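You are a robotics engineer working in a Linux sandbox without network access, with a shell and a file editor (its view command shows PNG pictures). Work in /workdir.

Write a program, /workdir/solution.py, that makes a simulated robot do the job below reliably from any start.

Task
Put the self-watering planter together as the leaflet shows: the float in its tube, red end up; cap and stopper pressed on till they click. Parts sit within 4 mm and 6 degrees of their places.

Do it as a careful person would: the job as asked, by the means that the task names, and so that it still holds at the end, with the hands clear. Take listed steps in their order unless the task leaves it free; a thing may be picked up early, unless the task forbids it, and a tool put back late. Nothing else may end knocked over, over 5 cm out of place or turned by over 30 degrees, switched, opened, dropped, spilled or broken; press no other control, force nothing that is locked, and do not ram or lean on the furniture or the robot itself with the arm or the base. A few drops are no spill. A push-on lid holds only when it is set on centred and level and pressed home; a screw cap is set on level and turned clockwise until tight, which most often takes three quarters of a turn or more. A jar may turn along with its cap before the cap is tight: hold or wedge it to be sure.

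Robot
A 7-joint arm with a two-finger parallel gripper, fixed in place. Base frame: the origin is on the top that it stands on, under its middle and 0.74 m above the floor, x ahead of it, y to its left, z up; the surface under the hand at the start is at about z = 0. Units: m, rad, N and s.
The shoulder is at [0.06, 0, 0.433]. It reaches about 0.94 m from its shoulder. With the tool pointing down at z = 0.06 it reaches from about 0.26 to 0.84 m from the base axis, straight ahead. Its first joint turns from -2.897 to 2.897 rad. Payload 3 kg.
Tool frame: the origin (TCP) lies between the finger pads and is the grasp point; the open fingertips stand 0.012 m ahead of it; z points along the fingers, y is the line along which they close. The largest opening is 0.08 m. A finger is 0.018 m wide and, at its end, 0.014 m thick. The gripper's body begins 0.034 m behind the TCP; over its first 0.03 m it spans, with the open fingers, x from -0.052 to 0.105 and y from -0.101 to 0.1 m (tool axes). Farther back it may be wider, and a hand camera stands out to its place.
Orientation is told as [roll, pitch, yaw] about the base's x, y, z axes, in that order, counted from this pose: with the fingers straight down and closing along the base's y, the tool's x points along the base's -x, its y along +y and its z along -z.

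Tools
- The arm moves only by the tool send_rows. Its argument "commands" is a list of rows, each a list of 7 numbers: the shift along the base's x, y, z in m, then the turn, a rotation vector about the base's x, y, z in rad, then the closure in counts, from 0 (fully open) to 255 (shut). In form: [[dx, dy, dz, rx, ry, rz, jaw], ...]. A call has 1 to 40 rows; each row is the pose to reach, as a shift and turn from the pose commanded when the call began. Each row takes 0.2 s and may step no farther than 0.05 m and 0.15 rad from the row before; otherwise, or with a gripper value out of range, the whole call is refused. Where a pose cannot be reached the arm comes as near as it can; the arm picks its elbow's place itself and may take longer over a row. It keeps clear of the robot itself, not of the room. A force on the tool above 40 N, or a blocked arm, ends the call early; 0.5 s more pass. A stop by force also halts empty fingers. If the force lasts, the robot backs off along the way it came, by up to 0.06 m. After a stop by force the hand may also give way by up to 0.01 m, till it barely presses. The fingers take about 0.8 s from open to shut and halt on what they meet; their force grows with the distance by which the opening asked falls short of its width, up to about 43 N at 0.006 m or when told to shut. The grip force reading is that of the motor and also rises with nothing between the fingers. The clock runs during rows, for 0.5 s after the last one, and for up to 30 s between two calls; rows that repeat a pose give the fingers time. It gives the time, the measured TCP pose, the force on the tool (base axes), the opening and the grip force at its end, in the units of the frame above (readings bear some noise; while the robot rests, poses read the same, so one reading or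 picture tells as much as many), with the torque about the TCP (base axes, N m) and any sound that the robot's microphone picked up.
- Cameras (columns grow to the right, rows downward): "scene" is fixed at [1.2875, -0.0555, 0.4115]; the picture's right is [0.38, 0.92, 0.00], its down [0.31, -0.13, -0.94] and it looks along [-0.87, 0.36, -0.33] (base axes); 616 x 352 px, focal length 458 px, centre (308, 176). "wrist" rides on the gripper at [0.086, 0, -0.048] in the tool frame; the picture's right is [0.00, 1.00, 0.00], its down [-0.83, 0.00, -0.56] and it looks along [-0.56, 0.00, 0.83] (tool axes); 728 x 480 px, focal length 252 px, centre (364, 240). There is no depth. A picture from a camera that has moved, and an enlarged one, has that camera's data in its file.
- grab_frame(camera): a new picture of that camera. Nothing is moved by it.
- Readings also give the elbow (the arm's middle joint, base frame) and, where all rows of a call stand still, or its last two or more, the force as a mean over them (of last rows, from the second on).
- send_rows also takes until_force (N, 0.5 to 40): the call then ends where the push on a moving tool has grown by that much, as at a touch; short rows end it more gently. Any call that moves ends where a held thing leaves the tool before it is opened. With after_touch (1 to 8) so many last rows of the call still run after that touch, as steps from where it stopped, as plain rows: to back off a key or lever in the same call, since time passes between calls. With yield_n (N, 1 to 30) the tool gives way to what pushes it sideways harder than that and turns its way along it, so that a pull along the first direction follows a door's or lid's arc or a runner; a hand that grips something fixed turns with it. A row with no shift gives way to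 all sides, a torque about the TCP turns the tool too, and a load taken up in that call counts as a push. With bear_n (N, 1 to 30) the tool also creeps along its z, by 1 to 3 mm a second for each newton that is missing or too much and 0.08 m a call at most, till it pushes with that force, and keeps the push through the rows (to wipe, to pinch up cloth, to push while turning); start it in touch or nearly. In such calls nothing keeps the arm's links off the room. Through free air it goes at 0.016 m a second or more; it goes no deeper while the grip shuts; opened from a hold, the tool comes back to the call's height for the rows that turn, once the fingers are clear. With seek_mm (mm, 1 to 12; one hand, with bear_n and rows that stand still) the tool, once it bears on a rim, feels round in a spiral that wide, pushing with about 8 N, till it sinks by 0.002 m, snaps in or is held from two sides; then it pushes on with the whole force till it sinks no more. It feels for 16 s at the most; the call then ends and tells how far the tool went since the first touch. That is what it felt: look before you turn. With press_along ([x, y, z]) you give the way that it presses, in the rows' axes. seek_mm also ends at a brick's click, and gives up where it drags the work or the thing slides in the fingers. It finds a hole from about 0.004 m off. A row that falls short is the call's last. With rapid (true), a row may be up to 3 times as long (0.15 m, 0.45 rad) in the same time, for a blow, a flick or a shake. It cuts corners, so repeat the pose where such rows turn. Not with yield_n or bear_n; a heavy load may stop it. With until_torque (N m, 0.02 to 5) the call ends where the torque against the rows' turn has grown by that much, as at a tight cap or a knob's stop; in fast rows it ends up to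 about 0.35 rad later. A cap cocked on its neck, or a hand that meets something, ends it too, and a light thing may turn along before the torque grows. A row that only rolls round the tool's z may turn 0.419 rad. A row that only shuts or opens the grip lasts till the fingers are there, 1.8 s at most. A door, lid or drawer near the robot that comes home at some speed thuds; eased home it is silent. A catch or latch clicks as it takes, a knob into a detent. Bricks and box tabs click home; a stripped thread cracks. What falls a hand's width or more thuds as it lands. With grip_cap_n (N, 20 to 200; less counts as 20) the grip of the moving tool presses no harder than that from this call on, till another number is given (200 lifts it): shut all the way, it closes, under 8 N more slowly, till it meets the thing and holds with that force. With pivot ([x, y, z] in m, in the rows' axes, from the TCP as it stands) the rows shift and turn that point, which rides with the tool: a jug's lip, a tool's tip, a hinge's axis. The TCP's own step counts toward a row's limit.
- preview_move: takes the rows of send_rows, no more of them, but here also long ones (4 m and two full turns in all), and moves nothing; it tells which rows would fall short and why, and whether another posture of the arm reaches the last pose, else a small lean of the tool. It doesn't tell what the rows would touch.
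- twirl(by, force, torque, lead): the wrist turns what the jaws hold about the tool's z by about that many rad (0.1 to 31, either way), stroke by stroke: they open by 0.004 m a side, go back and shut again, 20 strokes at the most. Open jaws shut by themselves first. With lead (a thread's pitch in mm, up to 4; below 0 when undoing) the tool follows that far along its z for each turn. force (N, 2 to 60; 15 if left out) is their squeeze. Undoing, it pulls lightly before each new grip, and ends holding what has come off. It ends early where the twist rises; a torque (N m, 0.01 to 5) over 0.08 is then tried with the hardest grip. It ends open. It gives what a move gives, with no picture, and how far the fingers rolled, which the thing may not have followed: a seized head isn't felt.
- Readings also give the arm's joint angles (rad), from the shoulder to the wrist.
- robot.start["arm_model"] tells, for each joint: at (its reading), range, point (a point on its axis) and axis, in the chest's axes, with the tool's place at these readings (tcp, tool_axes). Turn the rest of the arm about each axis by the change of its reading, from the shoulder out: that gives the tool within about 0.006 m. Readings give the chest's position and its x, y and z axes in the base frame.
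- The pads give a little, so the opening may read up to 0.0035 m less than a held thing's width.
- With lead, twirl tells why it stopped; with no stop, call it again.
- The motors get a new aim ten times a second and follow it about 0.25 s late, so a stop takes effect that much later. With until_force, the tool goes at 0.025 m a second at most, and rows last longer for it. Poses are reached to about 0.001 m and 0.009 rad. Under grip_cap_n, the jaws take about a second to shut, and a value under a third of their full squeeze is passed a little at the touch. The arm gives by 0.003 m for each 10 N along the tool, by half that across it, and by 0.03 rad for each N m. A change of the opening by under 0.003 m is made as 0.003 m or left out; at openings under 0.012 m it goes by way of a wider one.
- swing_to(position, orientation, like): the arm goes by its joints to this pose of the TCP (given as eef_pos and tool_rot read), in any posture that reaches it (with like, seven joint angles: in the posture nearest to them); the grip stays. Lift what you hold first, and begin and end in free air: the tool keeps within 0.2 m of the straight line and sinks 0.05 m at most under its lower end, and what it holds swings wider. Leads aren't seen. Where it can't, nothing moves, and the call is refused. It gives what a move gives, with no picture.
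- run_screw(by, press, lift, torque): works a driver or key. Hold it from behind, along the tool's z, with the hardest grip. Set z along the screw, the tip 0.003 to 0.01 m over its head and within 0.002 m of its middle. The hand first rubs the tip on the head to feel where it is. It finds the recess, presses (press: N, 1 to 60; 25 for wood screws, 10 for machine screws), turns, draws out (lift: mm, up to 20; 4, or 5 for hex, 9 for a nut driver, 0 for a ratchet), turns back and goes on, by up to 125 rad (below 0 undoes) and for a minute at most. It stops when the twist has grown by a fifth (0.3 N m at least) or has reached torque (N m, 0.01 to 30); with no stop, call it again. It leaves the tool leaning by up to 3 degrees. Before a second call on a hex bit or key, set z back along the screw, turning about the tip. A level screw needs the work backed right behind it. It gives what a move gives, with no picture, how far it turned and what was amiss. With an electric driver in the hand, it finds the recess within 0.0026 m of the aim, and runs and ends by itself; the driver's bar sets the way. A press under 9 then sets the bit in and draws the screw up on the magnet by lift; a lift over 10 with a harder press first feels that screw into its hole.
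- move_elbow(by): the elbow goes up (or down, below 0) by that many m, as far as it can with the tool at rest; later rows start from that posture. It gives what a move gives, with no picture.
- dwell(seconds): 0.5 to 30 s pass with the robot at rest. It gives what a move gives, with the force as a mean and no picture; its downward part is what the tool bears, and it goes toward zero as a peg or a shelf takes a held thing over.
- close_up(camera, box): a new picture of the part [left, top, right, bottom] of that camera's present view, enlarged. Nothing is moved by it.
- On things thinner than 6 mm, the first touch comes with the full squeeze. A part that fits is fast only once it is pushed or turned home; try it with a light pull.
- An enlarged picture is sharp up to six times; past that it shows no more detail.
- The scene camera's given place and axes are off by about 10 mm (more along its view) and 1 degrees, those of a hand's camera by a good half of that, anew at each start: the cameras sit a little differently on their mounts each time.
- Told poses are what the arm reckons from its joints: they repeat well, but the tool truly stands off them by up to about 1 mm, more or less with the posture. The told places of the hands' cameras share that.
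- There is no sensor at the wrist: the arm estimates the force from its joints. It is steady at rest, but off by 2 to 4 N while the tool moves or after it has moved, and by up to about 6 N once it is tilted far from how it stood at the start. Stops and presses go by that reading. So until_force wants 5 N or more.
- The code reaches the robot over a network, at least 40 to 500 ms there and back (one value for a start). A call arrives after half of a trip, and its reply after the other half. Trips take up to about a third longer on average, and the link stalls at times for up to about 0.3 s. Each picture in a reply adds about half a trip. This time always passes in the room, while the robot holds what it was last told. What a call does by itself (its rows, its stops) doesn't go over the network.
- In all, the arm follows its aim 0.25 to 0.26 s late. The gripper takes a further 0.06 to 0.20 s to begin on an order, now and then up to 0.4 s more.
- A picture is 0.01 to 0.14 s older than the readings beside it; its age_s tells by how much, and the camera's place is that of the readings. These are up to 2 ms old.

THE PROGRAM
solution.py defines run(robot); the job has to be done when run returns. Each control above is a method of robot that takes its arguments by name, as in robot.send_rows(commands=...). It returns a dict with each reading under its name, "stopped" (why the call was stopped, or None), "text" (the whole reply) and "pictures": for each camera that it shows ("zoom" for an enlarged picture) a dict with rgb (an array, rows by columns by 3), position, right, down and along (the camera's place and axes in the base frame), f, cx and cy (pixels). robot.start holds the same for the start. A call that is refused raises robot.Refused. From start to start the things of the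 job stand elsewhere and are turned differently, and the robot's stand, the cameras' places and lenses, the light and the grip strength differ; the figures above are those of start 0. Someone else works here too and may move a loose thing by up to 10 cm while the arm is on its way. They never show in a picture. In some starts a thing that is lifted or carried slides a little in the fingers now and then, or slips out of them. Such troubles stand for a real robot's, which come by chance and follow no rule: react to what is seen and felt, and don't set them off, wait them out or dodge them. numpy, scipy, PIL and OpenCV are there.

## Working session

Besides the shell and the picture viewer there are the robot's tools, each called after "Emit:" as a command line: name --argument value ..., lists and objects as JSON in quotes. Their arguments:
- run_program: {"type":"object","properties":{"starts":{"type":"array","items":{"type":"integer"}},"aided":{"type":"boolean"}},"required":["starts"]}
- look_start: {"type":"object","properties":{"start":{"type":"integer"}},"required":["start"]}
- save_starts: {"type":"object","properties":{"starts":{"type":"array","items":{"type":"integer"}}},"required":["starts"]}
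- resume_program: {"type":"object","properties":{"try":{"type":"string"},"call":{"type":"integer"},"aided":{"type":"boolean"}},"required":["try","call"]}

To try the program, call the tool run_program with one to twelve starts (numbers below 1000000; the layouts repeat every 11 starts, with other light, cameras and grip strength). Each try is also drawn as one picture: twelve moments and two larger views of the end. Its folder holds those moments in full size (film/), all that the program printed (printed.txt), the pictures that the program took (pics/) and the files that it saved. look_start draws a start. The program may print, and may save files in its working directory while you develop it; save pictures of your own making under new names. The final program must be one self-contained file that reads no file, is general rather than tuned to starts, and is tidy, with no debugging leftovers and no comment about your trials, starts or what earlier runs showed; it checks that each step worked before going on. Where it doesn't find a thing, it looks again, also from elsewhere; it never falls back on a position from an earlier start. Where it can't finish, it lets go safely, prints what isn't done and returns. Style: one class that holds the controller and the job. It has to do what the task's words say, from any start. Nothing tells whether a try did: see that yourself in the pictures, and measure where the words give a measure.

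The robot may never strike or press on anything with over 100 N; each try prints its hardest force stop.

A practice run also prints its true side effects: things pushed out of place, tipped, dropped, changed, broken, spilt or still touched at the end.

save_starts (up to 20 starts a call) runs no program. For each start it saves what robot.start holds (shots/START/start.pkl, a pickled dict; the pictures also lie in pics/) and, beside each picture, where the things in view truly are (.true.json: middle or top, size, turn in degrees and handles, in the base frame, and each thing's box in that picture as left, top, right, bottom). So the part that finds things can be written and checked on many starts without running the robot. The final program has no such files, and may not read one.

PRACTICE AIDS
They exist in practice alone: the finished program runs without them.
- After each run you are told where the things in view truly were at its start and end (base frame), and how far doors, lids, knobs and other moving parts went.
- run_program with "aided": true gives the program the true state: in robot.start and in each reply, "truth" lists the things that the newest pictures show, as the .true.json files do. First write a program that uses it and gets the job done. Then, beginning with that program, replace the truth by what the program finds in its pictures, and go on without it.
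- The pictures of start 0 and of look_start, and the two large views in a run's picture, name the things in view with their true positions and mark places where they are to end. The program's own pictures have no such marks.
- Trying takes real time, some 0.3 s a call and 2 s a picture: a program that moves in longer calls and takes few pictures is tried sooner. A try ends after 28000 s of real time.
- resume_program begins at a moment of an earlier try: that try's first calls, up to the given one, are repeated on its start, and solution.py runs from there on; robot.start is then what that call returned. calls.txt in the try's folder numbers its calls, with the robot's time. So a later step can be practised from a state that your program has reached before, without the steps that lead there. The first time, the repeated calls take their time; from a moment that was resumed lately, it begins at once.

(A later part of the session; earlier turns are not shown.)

```bash
cd /workdir && ls && wc -l src/*.py dev/*.py dev/*.sh && cat mk.sh dev/s.sh dev/tr.sh
```

```text
__pycache__
dev
mk.sh
mont.py
pics
runs
shots
solution.py
src
start0
v
   232 src/a_geometry.py
   153 src/b_parts.py
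   345 src/c_vision.py
   718 src/d_job.py
    53 dev/base.py
    16 dev/e1.py
    37 dev/e2.py
    18 dev/e3.py
    17 dev/e4.py
    45 dev/e5.py
    53 dev/e6.py
    42 dev/e7.py
     5 dev/ed.py
    28 dev/exp1.py
    10 dev/exp_head.py
    34 dev/leaf_fit.py
    33 dev/lib.py
    19 dev/m1.py
    23 dev/m2.py
    52 dev/m3.py
    29 dev/m4.py
    31 dev/mount_truth.py
   117 dev/mv.py
    10 dev/off.py
    19 dev/pad_fit.py
    13 dev/pad_view.py
    41 dev/recal.py
     9 dev/room.py
    23 dev/seed_eval.py
    27 dev/seed_views.py
    10 dev/show.py
    17 dev/slides.py
    13 dev/sum.py
    11 dev/t1.py
    19 dev/t2.py
    20 dev/t3.py
    15 dev/t4.py
     4 dev/t5.py
    13 dev/t6.py
    15 dev/t7.py
    86 dev/trace.py
     2 dev/s.sh
    12 dev/tr.sh
  2489 total
#!/bin/sh
cd /workdir
if [ "$1" = final ]; then cat src/*.py > solution.py; else cat src/*.py dev/trace.py > solution.py; fi
python3 -m py_compile solution.py && wc -l solution.py
#!/bin/sh
for r in "$@"; do for d in /workdir/runs/$r*; do n=$(basename $d); echo "== $n"; /workdir/dev/tr.sh $n 0 9999 "^(STEP|lower|find|put|pick.*(aside|False)|between.*False|sight_pl.*False|inspect.*(seedl|False)|plan.*None)|block|limit|left the|REFUS|thud" | sed -E "s/@\[[^]]*\]//; s/tilt0.0\/0//; s/^STEP (#[0-9]+) (.*)/\n\1\2:/; s/^lower #[0-9]+ \((True|False), '[a-z]+', \((\[[^]]*\])\).*/\1\2/; s/^find_planter.*err/planter/" | tr -d "'(),"| cut -c1-140 | tr '\n' ' ' | sed -E 's/ +/ /g; s/True//g'; echo; cat $d/printed.txt; done; done
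#!/bin/sh
# tr.sh run from to : compact trace between two call numbers
python3 - "$@" <<'P'
import sys,re,glob
a,b=int(sys.argv[2]),int(sys.argv[3]); n=0
for l in open(glob.glob(f'/workdir/runs/{sys.argv[1]}*/trace.txt')[0]):
    m=re.search(r'#(\d+)',l); n=int(m.group(1)) if m else n
    if a<=n<=b and (len(sys.argv)<5 or re.search(sys.argv[4],l)):
        l=l.replace('np.float64','').replace('np.True_','True').replace('np.False_','False').replace('array','').replace('send_','')
        if 'Q' not in sys.argv: l=re.sub(r' q \[[^\]]*\]','',l)
        print(re.sub(r' +',' ',re.sub(r' t\d+ | \d+\.\ds ',' ',l)).rstrip()[:260])
P
```

```bash
cd /workdir && cat src/a_geometry.py src/b_parts.py
```

```text
"""Assembles the self-watering planter in the order of its leaflet.

The wrist camera finds every part by fitting its outline; grasps and paths are
chosen against a model of the hand and of what stands around. Every step is
checked, and repeated from a new look where it did not work.
"""
import itertools
from types import SimpleNamespace

import cv2
import numpy as np
from scipy.spatial import cKDTree
from scipy.spatial.transform import Rotation

UP = np.array([0.0, 0.0, 1.0])


# ---------------------------------------------------------------- geometry

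def turn(rotvec):
    return Rotation.from_rotvec(rotvec).as_matrix()


def frame(position=(0, 0, 0), axes=None):
    out = np.eye(4)
    out[:3, 3] = position
    if axes is not None:
        out[:3, :3] = axes
    return out


def upright(x, y, z, yaw=0.0):
    return frame((x, y, z), turn(yaw * UP))


def apply(place, points):
    return np.asarray(points) @ place[:3, :3].T + place[:3, 3]


def local(place, points):
    return (np.asarray(points) - place[:3, 3]) @ place[:3, :3]


def heading(place):
    return np.arctan2(place[1, 0], place[0, 0])


def tilt(place):
    return np.arccos(np.clip(place[2, 2], -1, 1))


def wrap(angle, period=2 * np.pi):
    return (angle + period / 2) % period - period / 2


def norm(vectors):
    return np.linalg.norm(vectors, axis=-1)


def ramp(value, start, end):
    return np.clip((value - start) / (end - start), 0, 1)


def ring(radius, z, x=0.0, count=36):
    angle = np.arange(count) * 2 * np.pi / count
    return np.stack([x + radius * np.cos(angle), radius * np.sin(angle), np.full(count, z)], 1)


def lathe(*profile):
    return np.vstack([ring(radius, z) for radius, z in profile])


def rounded_rectangle(length, width, radius, z):
    points = ring(radius, z, count=24) @ turn(UP * np.pi / 24).T
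    points[:, :2] += np.sign(points[:, :2]) * [length / 2 - radius, width / 2 - radius]
    return points


def box(x, y, z):
    """A box from its three ranges, as [middle, half size]."""
    ranges = np.array([x, y, z], float)
    return np.stack([ranges.mean(1), np.ptp(ranges, axis=1) / 2])


def corners(boxes):
    signs = np.array(list(itertools.product((-1, 1), repeat=3)))
    return (boxes[:, None, 0] + signs * boxes[:, None, 1]).reshape(-1, 3)


def box_skin(block, step=0.005):
    """Points on the faces of a box."""
    lines = [np.linspace(-half, half, int(2 * half / step) + 2) for half in block[1]]
    points = np.stack(np.meshgrid(*lines), -1).reshape(-1, 3)
    return block[0] + points[(abs(points) > block[1] - 1e-9).any(1)]


def balls(points, radius):
    return np.c_[points, np.full(len(points), radius)]


def round_skin(*profile, step=0.005):
    """Points on the surface that a profile of (radius, z) sweeps."""
    rings = []
    for a, b in itertools.pairwise(np.array(profile, float)):
        for radius, z in np.linspace(a, b, int(norm(b - a) / step) + 2):
            rings.append(ring(radius, z, count=int(2 * np.pi * radius / step) + 1))
    return np.vstack(rings)


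# ---------------------------------------------------------------- the robot
# A pose of the hand is (x, y, z, yaw, lean, roll). Its yaw is not wrapped, so it also tells how far the wrist is wound.
# A lean above 0 raises the camera's side of the hand.

SHOULDER = np.array([0.06, 0.0, 0.433])
UPPER_ARM, FOREARM, LINK_RADIUS = 0.327, 0.393, 0.07
WRIST_WIND = (-2.077, 3.648)
SHELF_FRONT, SHELF_LEVEL, WALL = 0.1, 0.58, 0.36
FINGERS_DOWN = np.diag([-1.0, 1.0, -1.0])
MOUNTING_PLATE = box((-0.2, 0.148), (-0.135, 0.2145), (0.066, 0.1))
POLE = box((-0.19, -0.14), (0.147, 0.197), (0.1, 0.7))
ROBOT_SKIN = np.vstack([box_skin(MOUNTING_PLATE, 0.008),
                        round_skin((0.045, 0.1), (0.045, 0.112), (0.025, 0.112), (0.025, 0.7), step=0.012) + POLE[0] * [1, 1, 0],
                        round_skin((0.13, 0), (0.13, 0.066), step=0.01),
                        round_skin((0.1, 0.1), (0.1, 0.35), (0.13, 0.38), (0.13, 0.55), step=0.02) + SHOULDER * [1, 1, 0]])


def tool_frame(pose):
    return frame(pose[:3], Rotation.from_euler('ZYX', pose[3:]).as_matrix() @ FINGERS_DOWN)


def azimuth(point):
    return np.arctan2(point[1] - SHOULDER[1], point[0] - SHOULDER[0])


def pose_of(tool, yaw=None):
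    """The pose of a tool frame, with the yaw nearest to the given one, or else to the middle of the wrist's range."""
    pose = np.r_[tool[:3, 3], Rotation.from_matrix(tool[:3, :3] @ FINGERS_DOWN).as_euler('ZYX')]
    yaw = azimuth(apply(tool, -0.207 * UP)) + np.mean(WRIST_WIND) if yaw is None else yaw
    pose[3] = yaw + wrap(pose[3] - yaw)
    return pose


def shifted(pose, shift):
    return pose + np.r_[shift, 0, 0, 0]


def arm_joints(pose):
    """Where the flange, the wrist and the elbow stand for a pose, with the elbow up."""
    tool = tool_frame(pose)
    flange = apply(tool, -0.207 * UP)
    outward = (flange - SHOULDER) * [1, 1, 0]
    across = outward - (outward @ tool[:3, 2]) * tool[:3, 2]
    wrist = flange - 0.088 * across / norm(across)
    span = norm(wrist - SHOULDER)
    bend = np.arccos(np.clip((span ** 2 + UPPER_ARM ** 2 - FOREARM ** 2) / (2 * span * UPPER_ARM), -1, 1))
    rise = np.arcsin((wrist - SHOULDER)[2] / span) + bend
    return flange, wrist, SHOULDER + UPPER_ARM * (np.cos(rise) * outward / norm(outward) + np.sin(rise) * UP)


def strain(pose, row):
    """A rough measure of how awkward a pose is for the arm: 0 at ease, above 1 out of bounds.

    row is the frame of the line of work, with y away from the robot: the wall behind it may carry shelves.
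    """
    flange, wrist, elbow = arm_joints(pose)
    stretch, wind = norm(wrist - SHOULDER), pose[3] - azimuth(flange)
    past_pole = abs(azimuth(wrist) - 0.1 * np.sign(azimuth(wrist)))
    links = local(row, np.vstack([flange, np.linspace(wrist, elbow, 5)])) + LINK_RADIUS
    shelved = np.maximum(np.minimum(links[:, 1] - SHELF_FRONT, links[:, 2] - SHELF_LEVEL), links[:, 1] - WALL).max()
    return max(0, (stretch - 0.66) / 0.054, (0.27 - stretch) / 0.06, (past_pole - 1.75) / 0.35, 1 + shelved / 0.02,
               (WRIST_WIND[0] + 0.5 - wind) / 0.55, (wind - WRIST_WIND[1] + 0.5) / 0.55)


def finger_boxes(gap):
    """Both fingers, from the tips back, and last the palm."""
    half = gap / 2
    sections = [(0.009, 0.0, 0.015, -0.0095, 0.012), (0.0105, 0.002, 0.020, -0.021, -0.0095),
                (0.0105, 0.005, 0.026, -0.034, -0.021)]
    fingers = [box((-x, x), sorted((side * (half + inner), side * (half + outer))), (back, front))
               for x, inner, outer, back, front in sections for side in (-1, 1)]
    return np.array([*fingers, box((-0.021, 0.021), (-0.102, 0.102), (-0.05, -0.034))])


def hand_bodies(gap, camera):
    """The hand as (frame, boxes) in the tool's frame."""
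    housing = [box((-0.026, 0.026), (-0.102, 0.102), (-0.07, -0.05)),
               box((-0.032, 0.032), (-0.102, 0.102), (-0.105, -0.07)),
               box((-0.053, -0.02), (-0.017, 0.017), (-0.085, -0.043)),
               box((-0.045, 0.045), (-0.088, 0.045), (-0.15, -0.105)),
               box((-0.06, 0.06), (-0.06, 0.06), (-0.27, -0.15))]
    return [(np.eye(4), np.vstack([finger_boxes(gap), housing])),
            (camera, np.array([box((-0.017, 0.017), (-0.017, 0.017), (-0.03, 0.002))])),
            (frame((0.06, 0, -0.08), turn([0, -0.58, 0])), np.array([box((-0.04, 0.04), (-0.012, 0.012), (-0.01, 0.01))]))]


def clearance(pose, bodies, obstacles, enough=0.02):
    """The least distance of bodies that ride on the tool from the table and from obstacles (x, y, z, radius)."""
    tool, least = tool_frame(pose), enough
    for place, boxes in bodies:
        ends = corners(boxes)
        least = min(least, apply(tool @ place, ends)[:, 2].min())
        points = local(tool @ place, obstacles[:, :3])
        near = ((points > ends.min(0) - 2 * enough) & (points < ends.max(0) + 2 * enough)).all(1)
        if near.any():
            beyond = abs(points[near, None] - boxes[:, 0]) - boxes[:, 1]
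            distance = norm(np.maximum(beyond, 0)) + np.minimum(beyond.max(-1), 0)
            least = min(least, (distance.min(1) - obstacles[near, 3]).min())
    return least


def spread(poses, step, angle):
    """The poses along straight legs through the given ones, the first left out."""
    out = []
    for a, b in itertools.pairwise(poses):
        count = np.ceil(max(norm(b[:3] - a[:3]) / step, abs(b[3:] - a[3:]).sum() / angle, 1))
        out.extend(np.linspace(a, b, int(count) + 1)[1:])
    return out


def sweep(start, goal):
    """Poses that lead from one pose to another round the robot's column."""
    ends = np.array([[azimuth(pose), norm((pose - np.r_[SHOULDER, 0, 0, 0])[:2]), *pose[2:]] for pose in (start, goal)])
    count = int(max(abs(ends[1] - ends[0]) / [0.3, 9, 9, 0.9, 9, 9])) + 2
    return [np.r_[SHOULDER[:2] + radius * np.array([np.cos(angle), np.sin(angle)]), rest]
            for angle, radius, *rest in np.linspace(*ends, count)]


def eased(pose, straighten):
    """A pose like this one at an easy distance from the robot, where the hand can turn freely."""
    outward = pose[:2] - SHOULDER[:2]
    radius = np.clip(norm(outward), 0.36, 0.6)
    return np.r_[SHOULDER[:2] + outward * radius / norm(outward), pose[2:4], pose[4:] * (not straighten)]


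# ---------------------------------------------------------------- the parts
# A part's own frame has its origin under the middle of its foot.

BASKET_HOLES = (0.056, -0.056)
GAUGE_HOLE = 0.108
RACK = box((-0.113, -0.01), (-0.065, -0.025), (0.009, 0.035))
TUBE_SOCKET = np.array([-0.09, -0.045, 0.009])


def shape(name, solids, holes=(), symmetry=0.0, sunk=False):
    """How a part looks: convex solids with their colours, and the rims of holes through the first of them.

    symmetry is the turn about z after which it looks the same (0: round); walls hide the near edges of a sunk one.
    """
    points = np.vstack([solid for solid, _ in solids])
    return SimpleNamespace(name=name, solids=solids, holes=holes, symmetry=symmetry, sunk=sunk, colour=solids[0][1],
                           size=np.ptp(solids[0][0], axis=0), middle=points[:, 2].max() / 2 * UP)


def part(looks, skin, seated=None, sure=0.7, width=None, stances=()):
    """A part: how it looks, loose and seated, points on its skin, and the support that makes a find of it sure.

    width is what the pads hold; stances are the hand's (lean, level of the fingertips over the foot), the best first.
    """
    low, high = skin.min(0), skin.max(0)
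    return SimpleNamespace(**vars(looks), skin=skin, bounds=np.array([[low + high, high - low]]) / 2,
                           seated=seated or looks, sure=sure, width=width, stances=stances)


def gentle(level):
    return [(lean, level) for lean in (0.0, -0.12, 0.12, -0.22, 0.22, -0.32, 0.32, -0.42, 0.42, 0.55, -0.5, 0.68)]


def make_parts():
    walls = box_skin(box((-0.135, 0.135), (-0.05, 0.05), (0.02, 0.07)), 0.004)
    walls = np.vstack([walls[(abs(walls[:, :2]) > [0.134, 0.049]).any(1)], walls * [0.963, 0.9, 1]])
    walls = walls[(abs(walls[:, :2]) > [0.129, 0.044]).any(1) & (walls[:, 2] > 0.03)]
    trough = part(shape('trough', [(np.vstack([rounded_rectangle(0.264, 0.097, 0.011, 0.001),
                                               rounded_rectangle(0.2698, 0.098, 0.011, 0.0685),
                                               rounded_rectangle(0.267, 0.095, 0.01, 0.07)]), 'teal')],
                        symmetry=np.pi), walls, sure=0.6)

    board_top = box_skin(box((-0.135, 0.135), (-0.08, 0.08), (0.009, 0.009)), 0.008)
    board = part(shape('board', [(np.vstack([rounded_rectangle(0.27, 0.16, 0.001, z) for z in (0, 0.009)]), 'wood')],
                       symmetry=np.pi),
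                 np.vstack([board_top, box_skin(RACK)]), sure=0.5)

    plate = [(np.vstack([rounded_rectangle(0.2553, 0.0853, 0.007, z) for z in (0, 0.005)]), 'clay'),
             (lathe((0.0152, 0.005), (0.0152, 0.024)), 'clay')]
    bores = list(zip((*BASKET_HOLES, GAUGE_HOLE), (0.025, 0.025, 0.0123)))
    holes = [(ring(radius, 0, x), ring(radius, 0.005, x)) for x, radius in bores]
    top = box_skin(box((-0.128, 0.128), (-0.043, 0.043), (0.005, 0.005)))
    for x, radius in bores:
        top = top[norm(top[:, :2] - [x, 0]) > radius]
    deck = part(shape('deck', plate, holes, 2 * np.pi),
                np.vstack([top, round_skin((0.0152, 0.005), (0.0152, 0.024), (0.011, 0.024))]),
                shape('deck', plate, holes, 2 * np.pi, sunk=True), sure=0.72, width=0.0304, stances=gentle(0.0075))

    head = (lathe((0.0143, 0.009), (0.0153, 0.01), (0.0153, 0.0228), (0.0141, 0.024)), 'blue')
    stopper = part(shape('stopper', [head, (lathe((0.0096, 0), (0.0096, 0.009)), 'blue')]),
                   round_skin((0.0096, 0), (0.0153, 0.009), (0.0153, 0.024), (0, 0.024)), shape('stopper', [head]),
                   sure=0.7, width=0.0306, stances=gentle(0.0105))

    collar = (lathe((0.0155, 0.053), (0.0155, 0.057)), 'smoke')
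    tube = part(shape('tube', [collar, (lathe((0.01125, 0), (0.01125, 0.104)), 'clear')]),
                np.vstack([round_skin((0.01125, 0), (0.01125, 0.104)), ring(0.0155, 0.057)]),
                shape('tube', [collar, (lathe((0.01125, 0.057), (0.01125, 0.104)), 'clear')]),
                sure=0.62, width=0.0225, stances=gentle(0.079))

    knob = (lathe((0.005, 0.0685), (0.006, 0.0695), (0.006, 0.086), (0.0045, 0.088)), 'red')
    float_ = part(shape('float', [knob, (lathe((0.002, 0.036), (0.002, 0.0685)), 'red'),
                                  (lathe((0.007, 0), (0.007, 0.035)), 'clear')]),
                  round_skin((0.007, 0), (0.007, 0.036), (0.002, 0.038), (0.002, 0.066), (0.006, 0.0685),
                             (0.006, 0.088), (0, 0.088)),
                  shape('float', [(knob[0], 'pink')]), sure=0.5, width=0.012, stances=gentle(0.072))

    cap = part(shape('cap', [(lathe((0.015, 0), (0.015, 0.013), (0.014, 0.014)), 'green')]),
               round_skin((0.015, 0), (0.015, 0.014), (0, 0.014)), sure=0.7, width=0.03, stances=gentle(0.003))

    rim = (lathe((0.029, 0.035), (0.029, 0.046)), 'black')
    basket = part(shape('basket', [rim, (lathe((0.0188, 0), (0.0223, 0.035)), 'black')]),
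                  round_skin((0.0188, 0), (0.0223, 0.035), (0.029, 0.035), (0.029, 0.046), (0.021, 0.046)),
                  shape('basket', [rim]), sure=0.72, width=0.058, stances=gentle(0.038))

    leaves = [(np.reshape(rim_mm, (-1, 3)) / 1000, 'green') for rim_mm in (
        (-0.5, 0, 79, 5.5, 1, 81.5, 11.5, 5.5, 87, 11.5, 11.5, 91, 7.5, 20, 93.5,
         0, 33, 94.5, -5, 23, 94, -10.5, 12.5, 93, -11, 5.5, 87.5, -6.5, 1.5, 83),
        (0, -1.5, 79, -7, -2.5, 81.5, -11, -8, 85.5, -10.5, -14.5, 89, -5.5, -23.5, 90,
         0, -33.5, 91, 5.5, -24, 90, 10, -16.5, 89, 12, -9, 85.5, 9, -3.5, 80.5))]
    leaf = np.vstack([ring(share, 0, count=20) * [0.013, 0.018, 0] + [0, 0.018, 0] for share in (1, 0.5)])
    leaf[:, 2] = np.interp(leaf[:, 1], (0, 0.006, 0.0125, 0.036), (0.077, 0.0855, 0.09, 0.093))
    crown = ((0.0186, 0.042), (0.0182, 0.051), (0.0165, 0.053))
    seedling = part(shape('seedling', [(lathe((0.0134, 0), (0.0144, 0.001), *crown), 'soil')] + leaves, symmetry=np.pi),
                    np.vstack([round_skin((0.0144, 0), *crown, (0.002, 0.053), (0.002, 0.078)), leaf, leaf * [1, -1, 1]]),
                    shape('seedling', [(lathe(*crown), 'soil')] + leaves, symmetry=np.pi),
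                    sure=0.55, width=0.0365, stances=((0.8, 0.041), (0.87, 0.041), (0.73, 0.041), (0.0, 0.0485)))
    return trough, board, deck, stopper, tube, float_, cap, basket, seedling


TROUGH, BOARD, DECK, STOPPER, TUBE, FLOAT, CAP, BASKET, SEEDLING = make_parts()
PAD_CORNER = np.array([0.009, 0.049, 0.01])
OPEN_PADS = shape('pads', [((PAD_CORNER - [[0, 0, 0], [0, 0.007, 0], [0, 0.007, 0.015], [0, 0, 0.015]]) * [1, side, 1],
                            'rubber') for side in (-1, 1)])


def motion(kind, before, after):
    """The least motion that takes a part from one place to another, as far as its looks tell."""
    flips = (0, np.pi) if kind.symmetry == np.pi else (0,)
    return max((after @ upright(0, 0, 0, flip) @ np.linalg.inv(before) for flip in flips), key=np.trace)


def laid(kind, angle):
    """A part on the ground, turned about its y, with its middle over the origin."""
    axes = turn([0, angle, 0])
    return frame(np.r_[-(axes @ kind.skin.mean(0))[:2], -(kind.skin @ axes[2]).min()], axes)


def on_side(kind, side=1):
    return min((laid(kind, side * angle) for angle in np.arange(1.2, 1.9, 0.02)),
               key=lambda place: apply(place, kind.skin.mean(0))[2])


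def standing(looks):
    """The ways in which a part may stand, as far as its first solid tells them apart."""
    oblong = looks.size[0] > 1.2 * looks.size[1]
    return [upright(0, 0, 0, yaw) for yaw in (np.arange(24) * np.pi / 24 if oblong else [0])]


def fallen(kind):
    """The other ways in which a part may come to lie, by their kind: on its side and upside down."""
    if kind is DECK:
        return []
    side = on_side(kind)
    sides = [[upright(0, 0, 0, yaw) @ side for yaw in half + np.arange(12) * np.pi / 12] for half in (0, np.pi)]
    return sides + [[laid(kind, np.pi)]] * (kind in (STOPPER, BASKET))


def grips(kind, place, ground):
    """(rank, tool frame, the part's frame) of each way to have a part between the pads."""
    spins, stances = np.arange(48) * np.pi / 24, list(enumerate(kind.stances))
    if tilt(place) > 0.3:
        stances = [(4 * abs(lean), (lean, kind.stances[0][1])) for lean in np.arange(-3.1, 3.15, 0.1)]
        if tilt(place) < 2.8:
            spins = np.arctan2(place[2, 1], place[2, 0]) + np.array([0, np.pi])
    for (rank, (lean, level)), spin in itertools.product(stances, spins):
        height = level + max(0.012 * np.cos(lean) + 0.009 * abs(np.sin(lean)), 0.006)
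        spun = place @ upright(0, 0, 0, spin)
        tool = spun @ tool_frame(np.array([0.003 * (kind is SEEDLING) * np.sin(lean), 0, height, 0, lean, 0]))
        tool[2, 3] += max(0, ground + 0.002 - apply(tool, corners(finger_boxes(kind.width)[:2]))[:, 2].min())
        if tool[2, 2] < -0.6:
            yield rank, tool, place if kind.symmetry else spun
```

```bash
cd /workdir && sed -n 1,380p src/d_job.py
```

```text
# ---------------------------------------------------------------- the job

POSE_SCALE = np.array([1, 1, 1, 0.15, 0.15, 0.15])
LEAST_RELEASE_COST = 1.0
FEELING_SPOTS = np.vstack([np.zeros(3), ring(0.0017, 0, count=6), ring(0.0033, 0, count=12)])


def thing(kind):
    """place is where it was last known to be; carrier is what it is built into."""
    return SimpleNamespace(part=kind, place=None, carrier=None, missing=True)


def seat(kind, carrier, offset, depth=0.0, drop=(0, 0), clicks=False, rest=np.eye(4)):
    """Where a part goes in its carrier's frame, how deep it goes in, and from how far above it may be let go.

    Without a carrier it is a place on the table, where the part is to lie as rest tells.
    """
    return SimpleNamespace(part=kind, carrier=carrier, offset=frame(offset), depth=depth, drop=drop, clicks=clicks,
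                           rest=rest)


def seat_place(target, spin=0.0):
    place = target.offset @ upright(0, 0, 0, spin) @ target.rest
    return target.carrier.place @ place if target.carrier else place


def askew(item, target):
    """How far a thing is turned in its seat."""
    return wrap(heading(item.place) - heading(seat_place(target)), item.part.symmetry) if item.part.symmetry else 0.0


class PlanterAssembler:
    def __init__(self, robot):
        self.robot = robot
        self.reading = robot.start
        self.pose = self.measured_pose(None)
        self.jaw = 0.0
        self.clicked = False
        picture = robot.start['pictures']['wrist']
        self.gains = colour_cast(picture['rgb'])
        self.mount = np.eye(4)
        self.camera = np.linalg.inv(tool_frame(self.pose)) @ make_view(picture, 1, self.mount).told
        self.things = [thing(kind) for kind in (TROUGH, DECK, STOPPER, CAP, FLOAT, BOARD, TUBE,
                                                BASKET, BASKET, SEEDLING, SEEDLING)]
        self.trough, self.deck, self.stopper, self.cap, self.float, self.board, self.tube = self.things[:7]
        self.clutter = np.zeros((0, 3))
        self.row = np.eye(4)
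        self.bumps = []
        self.lowest = 0.0
        self.held = None
        self.grasp = None

    # ------------------------------------------------------------ moving

    def measured_pose(self, yaw):
        return pose_of(tool_frame(np.r_[self.reading['eef_pos'], self.reading['tool_rot'][::-1]]), yaw)

    def rows_to(self, poses):
        start, rows, before = tool_frame(self.pose), [], np.zeros(3)
        for tool in map(tool_frame, poses):
            rotvec = Rotation.from_matrix(tool[:3, :3] @ start[:3, :3].T).as_rotvec()
            laps = [rotvec * (1 + lap * 2 * np.pi / (norm(rotvec) + 1e-9)) for lap in (0, -1, 1)]
            before = min(laps, key=lambda option: norm(option - before))
            rows.append([float(value) for value in (*(tool[:3, 3] - start[:3, 3]), *before, self.jaw)])
        return rows

    def send(self, poses, **options):
        """One call of rows; True where the hand got to the last pose, with its load if it had one."""
        self.reading = self.robot.send_rows(commands=self.rows_to(poses), **options)
        self.clicked |= any(sound in str(self.reading.get('heard')) for sound in ('snap', 'click'))
        self.pose = self.measured_pose(self.pose[3])
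        arrived = not self.reading['stopped'] and norm((self.pose - poses[-1]) * POSE_SCALE) < 0.008
        if self.held and self.reading['finger_gap'] < 0.5 * self.held.part.width:
            self.held.place, self.held.missing, self.held = self.load_place(), True, None
            return False
        return arrived

    def move(self, poses, step=0.04, **options):
        """Goes through the poses, halting briefly at corners; False where it was stopped."""
        legs = [self.pose, *poses]
        rows = []
        for index, (a, b) in enumerate(itertools.pairwise(legs)):
            rows += spread([a, b], step, 0.12)
            ahead = (legs[index + 2] - b)[:3] if index + 2 < len(legs) else (a - b)[:3]
            if ahead @ (b - a)[:3] < 0.7 * norm(ahead) * norm((b - a)[:3]):
                rows.append(b)
        while rows:
            count = min(40, int((np.cumsum(abs(np.diff([self.pose, *rows], axis=0))[:, 3:].sum(1)) < 2.8).sum()))
            if not self.send(rows[:count], **options):
                return False
            rows = rows[count:]
        return True

    def follow(self, route):
        """Takes a route through free air; where the arm meets something, it backs off and shuns that place."""
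        path, load = spread([self.pose, *route], 0.01, 0.05), self.held
        if self.move(route, 0.02 if load else 0.045):
            return True
        if self.reading['stopped'] and self.held is load:
            index = int(np.argmin(norm((path - self.pose) * POSE_SCALE)))
            self.bumps.append(path[min(index + 2, len(path) - 1)])
            self.move([path[max(index - 6, 0)]], 0.02)
        return False

    def grip(self, opening):
        self.jaw = float(255 * (1 - min(opening, 0.08) / 0.08))
        self.send([self.pose])

    def in_reach(self, poses):
        try:
            return not self.robot.preview_move(commands=self.rows_to(poses)).get('would fall short')
        except self.robot.Refused:
            return False

    def load_place(self):
        return tool_frame(self.pose) @ self.grasp

    # ------------------------------------------------------------ planning

    def strain(self, pose):
        return strain(pose, self.row) + 2 * any(norm((pose - bump) * POSE_SCALE) < 0.04 for bump in self.bumps)

    def obstacles(self, without=None, near=None):
        points = np.vstack([ROBOT_SKIN] + [apply(item.place, item.part.skin) for item in self.things
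                                           if not item.missing and item is not without and item is not self.held])
        points = np.vstack([balls(points, 0.0), balls(self.clutter, 0.015)])
        return points if near is None else points[norm(points[:, :3] - near[:3]) < 0.33]

    def bodies(self, opening, load=None):
        """load: (part, its frame in the tool's) of what the hand carries."""
        return hand_bodies(opening, self.camera) + ([(load[1], load[0].bounds)] if load else [])

    def ground(self, point):
        """The level of what lies under a point."""
        tops = [(self.board, 0.009)] + [(self.deck, 0.063)] * bool(self.deck.carrier)
        return max([0.0] + [level for item, level in tops if not item.missing
                            and (abs(local(item.place, point[:3])) < item.part.bounds[0, 1])[:2].all()])

    def routes(self, start, goal, opening, load=None, without=None):
        """Ways between two poses, up, round and down, that keep clear of everything."""
        obstacles, hand, loaded = self.obstacles(without), self.bodies(opening), self.bodies(opening, load)
        base, bound = max(start[2], goal[2], self.lowest), max(1, self.strain(start) + 0.1)
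        for detour, straighten in ((False, False), (True, False), (True, True)):
            for height in np.arange(base, max(base, 0.4) + 0.01, 0.015 if load else 0.03):
                ends = [np.r_[pose[:2], height, pose[3:]] for pose in (start, goal)]
                middle = sweep(*(eased(end, straighten) for end in ends)) if detour else sweep(*ends)[1:-1]
                level = [ends[0], *middle, ends[1]]
                legs = (([ends[0], *level], loaded, 0.012), ([start, ends[0]], hand, -0.001),
                        ([ends[1], goal], loaded, -0.001))
                if all(self.strain(pose) < bound and clearance(pose, bodies, obstacles) > room
                       for leg, bodies, room in legs for pose in spread(leg, 0.02, 0.15)):
                    yield [*level, goal]
                    break

    def route_to(self, goal, then=()):
        """A way to a pose after which the arm can also follow the poses in then, or None."""
        routes = self.routes(self.pose, goal, self.reading['finger_gap'], self.held and (self.held.part, self.grasp))
        return next((route for route in routes if self.in_reach([*route, *then])), None)

    def approaches(self, pose, bodies, obstacles):
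        """(clearance, direction) of the better of two ways to leave a pose: straight up, or back along the fingers."""
        least = clearance(pose, bodies, obstacles, 0.012)
        if least < 0.001:
            return least, UP
        ways = []
        for way in (UP, -tool_frame(pose)[:3, 2]):
            ways.append((min(least, *(clearance(shifted(pose, way * distance), bodies, obstacles, 0.012)
                                      for distance in (0.012, 0.026, 0.04, 0.055, 0.07))), way))
            if ways[-1][0] > least - 0.001:
                break
        return max(ways, key=lambda entry: entry[0])

    def holds(self, item):
        """The ways to take a thing, each with a cost."""
        kind, found = item.part, []
        obstacles, others = (self.obstacles(without, item.place[:3, 3]) for without in (None, item))
        for rank, tool, place in grips(kind, item.place, self.ground(apply(item.place, kind.middle))):
            pose = pose_of(tool)
            for spare in (0.018, 0.009) if self.strain(pose) < 1 else ():
                bodies = self.bodies(kind.width + spare)
                room, way = self.approaches(pose, bodies, obstacles)
                if room > 0.001:
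                    room = clearance(pose, bodies, others, 0.012)
                    cost = (0.15 * rank + 3 * self.strain(pose) ** 2 + 30 * (0.018 - spare) + 0.012 / (room + 0.001)
                            + 0.1 * abs(pose[3] - self.pose[3]))
                    found.append(SimpleNamespace(pose=pose, way=way, hover=shifted(pose, 0.055 * way), release=None,
                                                 grasp=np.linalg.inv(tool) @ place, opening=kind.width + spare, cost=cost))
                    if room > 0.008:
                        break
        return found

    def releases(self, item, grasp, target, yaw):
        """The ways to put a thing that is held so into its seat, the cheapest first; yaw is the hand's before."""
        kind, found = item.part, []
        obstacles = self.obstacles(item, seat_place(target)[:3, 3])
        drops = np.linspace(*target.drop, min(int(np.ptp(target.drop) / 0.003), 6) + 1)
        for spin in np.arange(0, 2 * np.pi - 0.01, target.carrier and kind.symmetry or np.pi / 24):
            home = pose_of(seat_place(target, spin) @ np.linalg.inv(grasp))
            if self.strain(home) > 1 or abs(home[4:]).max() > 1.2 or not target.carrier and clearance(
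                    shifted(home, 0.02 * UP), [(grasp, kind.bounds)], obstacles) < 0.012:
                continue
            for drop, spare in itertools.product(drops, (0.018, 0.007) if kind is SEEDLING else (0.007,)):
                pose, bodies = shifted(home, drop * UP), self.bodies(kind.width + spare)
                room = clearance(pose, bodies, obstacles, 0.012)
                if room > 0.0015:
                    own = [balls(apply(tool_frame(at) @ grasp, kind.skin), -0.001) for at in (pose, home)]
                    free, way = self.approaches(pose, bodies, np.vstack([obstacles, *own]))
                    if free > 0.001:
                        cost = (3 * self.strain(pose) ** 2 + 0.012 / (room + 0.001) + 100 * (drop - drops[0])
                                + 0.25 * abs(pose[3] - yaw))
                        found.append(SimpleNamespace(pose=pose, way=way, spin=spin, drop=drop, opening=kind.width + spare,
                                                     hover=shifted(home, (target.depth + 0.025) * UP), cost=cost))
                        break
        return sorted(found, key=lambda release: release.cost)

    def way_out(self, item, pose, grasp):
        """Poses that lift a grasped thing, out from under the robot's plate if need be; or None."""
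        if item.part is not DECK:
            return [shifted(pose, 0.035 * UP)]
        obstacles, loaded = self.obstacles(item, pose), self.bodies(item.part.width, (item.part, grasp))
        raised = shifted(pose, 0.014 * UP)
        if norm(self.trough.place[:2, 3] - pose[:2]) < 0.1:
            return [shifted(pose, 0.05 * UP)]
        for reach, angle in itertools.product(np.arange(0, 0.13, 0.015), np.arange(12) * np.pi / 6):
            out = shifted(raised, reach * turn(angle * UP)[:, 0])
            lift = [raised, out, shifted(out, 0.085 * UP)]
            if all(self.strain(step) < 1 and clearance(step, loaded, obstacles) > room
                   for leg, room in ((lift[1:], 0.008), (lift[:2], 0.001)) for step in spread(leg, 0.015, 1)):
                return lift
        return None

    def plan(self, item, target):
        """The cheapest hold with which the arm can take a thing to its seat, with the way there; or None."""
        holds, known, tries = self.holds(item), {}, 0
        while holds and tries < 30:
            hold = min(holds, key=lambda option: option.cost)
            if hold.release is None:
                key = tuple(hold.grasp[:3].round(3).flat)
                if key not in known:
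                    known[key] = self.releases(item, hold.grasp, target, hold.pose[3])
                if known[key]:
                    hold.release = known[key][0]
                    hold.cost += hold.release.cost - LEAST_RELEASE_COST
                    continue
            else:
                tries += 1
                if self.complete(item, hold):
                    return hold
                for other in holds:
                    other.cost += 1.5 * (norm((other.pose - hold.pose)[3:5] * [1, 2]) < 0.3)
            holds = [other for other in holds if other is not hold]
        return None

    def complete(self, item, hold):
        """Finds the ways to a hold and from there to its release; False where the arm can't follow any."""
        hold.lift = self.way_out(item, hold.pose, hold.grasp)
        if hold.lift:
            onward = self.routes(hold.lift[-1], hold.release.hover, item.part.width, (item.part, hold.grasp), item)
            for hold.route, carry in zip(self.routes(self.pose, hold.hover, hold.opening), itertools.cycle(onward)):
                if self.in_reach([*hold.route, hold.pose, *hold.lift, *carry, hold.release.pose]):
                    return True
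        return False

    def free_seats(self, item, place):
        """Places on the bare table before the row where a thing can be put down, upright or else on its side."""
        around = cKDTree(self.obstacles(item)[:, :2])
        middle = local(self.row, self.trough.place[:3, 3])[0]
        points = [apply(self.row, [middle + along, -0.19, 0]) for along in np.arange(-0.3, 0.31, 0.075)]
        points = [point for point in points if around.query(point[:2])[0] > 0.09]
        points.sort(key=lambda point: abs(norm((point - SHOULDER)[:2]) - 0.47))
        rests = [np.eye(4)] if tilt(place) < 2.3 else [on_side(item.part, side) for side in (1, -1)]
        return [seat(item.part, None, point, drop=(0, 0.009), rest=rest) for point in points[:2] for rest in rests]

    # ------------------------------------------------------------ looking

    def look(self, around=None):
        """A picture of the wrist camera, enlarged to the given points if there are any."""
        tool = tool_frame(self.pose)
        if around is None:
            picture = self.robot.grab_frame(camera='wrist')['pictures']['wrist']
        else:
            whole = self.robot.start['pictures']['wrist']
            size = np.array(whole['rgb'].shape[1::-1])
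            pixels = project(SimpleNamespace(eye=tool @ self.camera @ self.mount, f=whole['f'], centre=size / 2), around)
            low, high = np.clip(pixels.min(0) - 25, 0, size - 120), np.clip(pixels.max(0) + 25, 120, size)
            picture = self.robot.close_up(camera='wrist', box=[int(edge) for edge in (*low, *high)])['pictures']['zoom']
        view = make_view(picture, self.gains, self.mount)
        view.tool = tool
        return screened(view, [(tool, finger_boxes(self.reading['finger_gap'])), (np.eye(4), [MOUNTING_PLATE, POLE])])

    def hover_over(self, point, distance, yaw=None, lean=0.4):
        """Brings the camera to look at a point from about that far; that lean of the hand looks straight down."""
        sight = self.camera[:3, :3] @ np.array([0, -0.2, 0.98])
        obstacles, options = self.obstacles(), []
        bodies = self.bodies(0.08, self.held and (self.held.part, self.grasp))
        for angles in itertools.product(np.arange(24) * np.pi / 12, (0.4, 0.2, 0.0, -0.2, -0.4, 0.6)):
            tool = tool_frame(np.array([0, 0, 0, *angles, 0]))
            tool[:3, 3] = point[:3] - apply(tool, self.camera[:3, 3] + distance * sight)
            tool[2, 3] = max(tool[2, 3], self.lowest)
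            pose = pose_of(tool)
            if self.strain(pose) < 0.8 and clearance(pose, bodies, obstacles, 0.04) > 0.03:
                turning = 0.25 * abs(pose[3] - self.pose[3]) if yaw is None else abs(wrap(pose[3] - yaw))
                options.append((2 * abs(pose[4] - lean) + self.strain(pose) + turning, pose))
        routes = (self.route_to(pose) for _, pose in sorted(options, key=lambda option: option[0])[:12])
        route = next(filter(None, routes), None)
        return route is not None and self.follow(route)

    def candidates(self, view, item, near, radius, rests=None):
        """(support, place) of what resembles a thing in a view and is no other thing, the best first."""
        kind = item.part
        ground = self.ground if kind.size[0] < 0.1 else lambda point: 0.0
        others = [other.place[:3, 3] for other in self.things
                  if other is not item and other.part is kind and not other.missing]
        return [(quality, settled(view, kind, place, ground(place[:3, 3])) if rests is None else place)
                for quality, place in detect(view, kind, rests or standing(kind), near, radius, ground)
                if all(norm(other - place[:3, 3]) > 0.025 for other in others)]

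    def adopt(self, view, item, near, radius):
        """Searches a view for a standing thing that isn't where it was, or hasn't been seen yet."""
        for quality, place in self.candidates(view, item, near, radius)[:1]:
            if quality > item.part.sure:
                item.place, item.missing = place, False
                return True
        return False

    def confirm(self, view, item):
        """Refines a loose thing's place; False where the view doesn't show it there."""
        spin = 0.1 if item.part.symmetry or tilt(item.place) > 0.5 else 0
        place = align([view], item.part, item.place, (0.005, 0.005, 0, 0, 0, spin))
        seen = support(view, item.part, place) > 0.6 * item.part.sure
        if seen and item.part not in (TROUGH, BOARD):
            item.place = place
        return seen

    def refresh(self, view):
        """Brings the places of the loose things in a view up to date; returns the ids of those that it shows."""
        shown = []
        for item in self.things:
            if item.place is None or item.carrier or item is self.held or item.part in (TROUGH, BOARD):
                continue
            if norm(item.place[:3, 3] - view.eye[:3, 3]) < 0.45 and outline(view, item.part, item.place).share > 0.4:
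                if not item.missing and self.confirm(view, item):
                    shown.append(id(item))
                elif item.missing or contrast(view, item.part, item.place)[0] < 0.1:
                    if item.part is not TUBE and self.adopt(view, item, item.place[:3, 3], 0.13):
                        shown.append(id(item))
        return shown

    def stations(self):
        """Points of the table to look at: along the line of work that the scene camera shows, then all in reach."""
        picture = self.robot.grab_frame(camera='scene')['pictures']['scene']
        view = make_view(picture, colour_cast(picture['rgb']), np.eye(4))
        troughs = detect(view, TROUGH, standing(TROUGH), SHOULDER, 0.8)
        trough = troughs[0][1] if troughs else upright(*self.pose[:2], 0, azimuth(self.pose) + np.pi / 2)
        boards = [found for side in (-0.3, 0.3)
                  for found in detect(view, BOARD, standing(BOARD), apply(trough, [side, 0, 0]), 0.12)]
        quality, board = max(boards, key=lambda found: found[0], default=(0, None))
        self.set_row(board if quality > BOARD.sure else trough, 0.02)
        along = self.row[:3, 0] * np.sign(self.row[:3, 0] @ (trough[:3, 3] - SHOULDER))
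        yield from (trough[:3, 3] * [1, 1, 0] + side * along for side in (0, -0.3, 0.3))
        grid = [SHOULDER * [1, 1, 0] + turn(angle * UP)[:, 0] * radius
                for angle in np.arange(-2.2, 2.3, 0.55) for radius in (0.38, 0.65)]
        yield from sorted(grid, key=lambda point: norm(point - trough[:3, 3]))[:9]

    def set_row(self, place, margin=0.0):
        place = upright(*place[:2, 3], 0, heading(place) + np.pi * (local(place, SHOULDER)[1] > 0))
        self.row = place @ frame((0, -margin, 0))

    def survey(self):
        """Finds all things and what stands around them, and calibrates the camera on the way."""
        self.grip(0.08)
        pairs, views = [], []
        for count, point in enumerate(self.stations(), 1):
            self.lowest = 0.3
            if self.hover_over(point, 0.42):
                first = self.look()
                aside = [shifted(self.pose, side * tool_frame(self.pose)[:3, 1]) for side in (0.04, -0.04)]
                self.follow([min(aside, key=lambda pose: self.strain(pose) + local(self.row, pose[:3])[1])])
```

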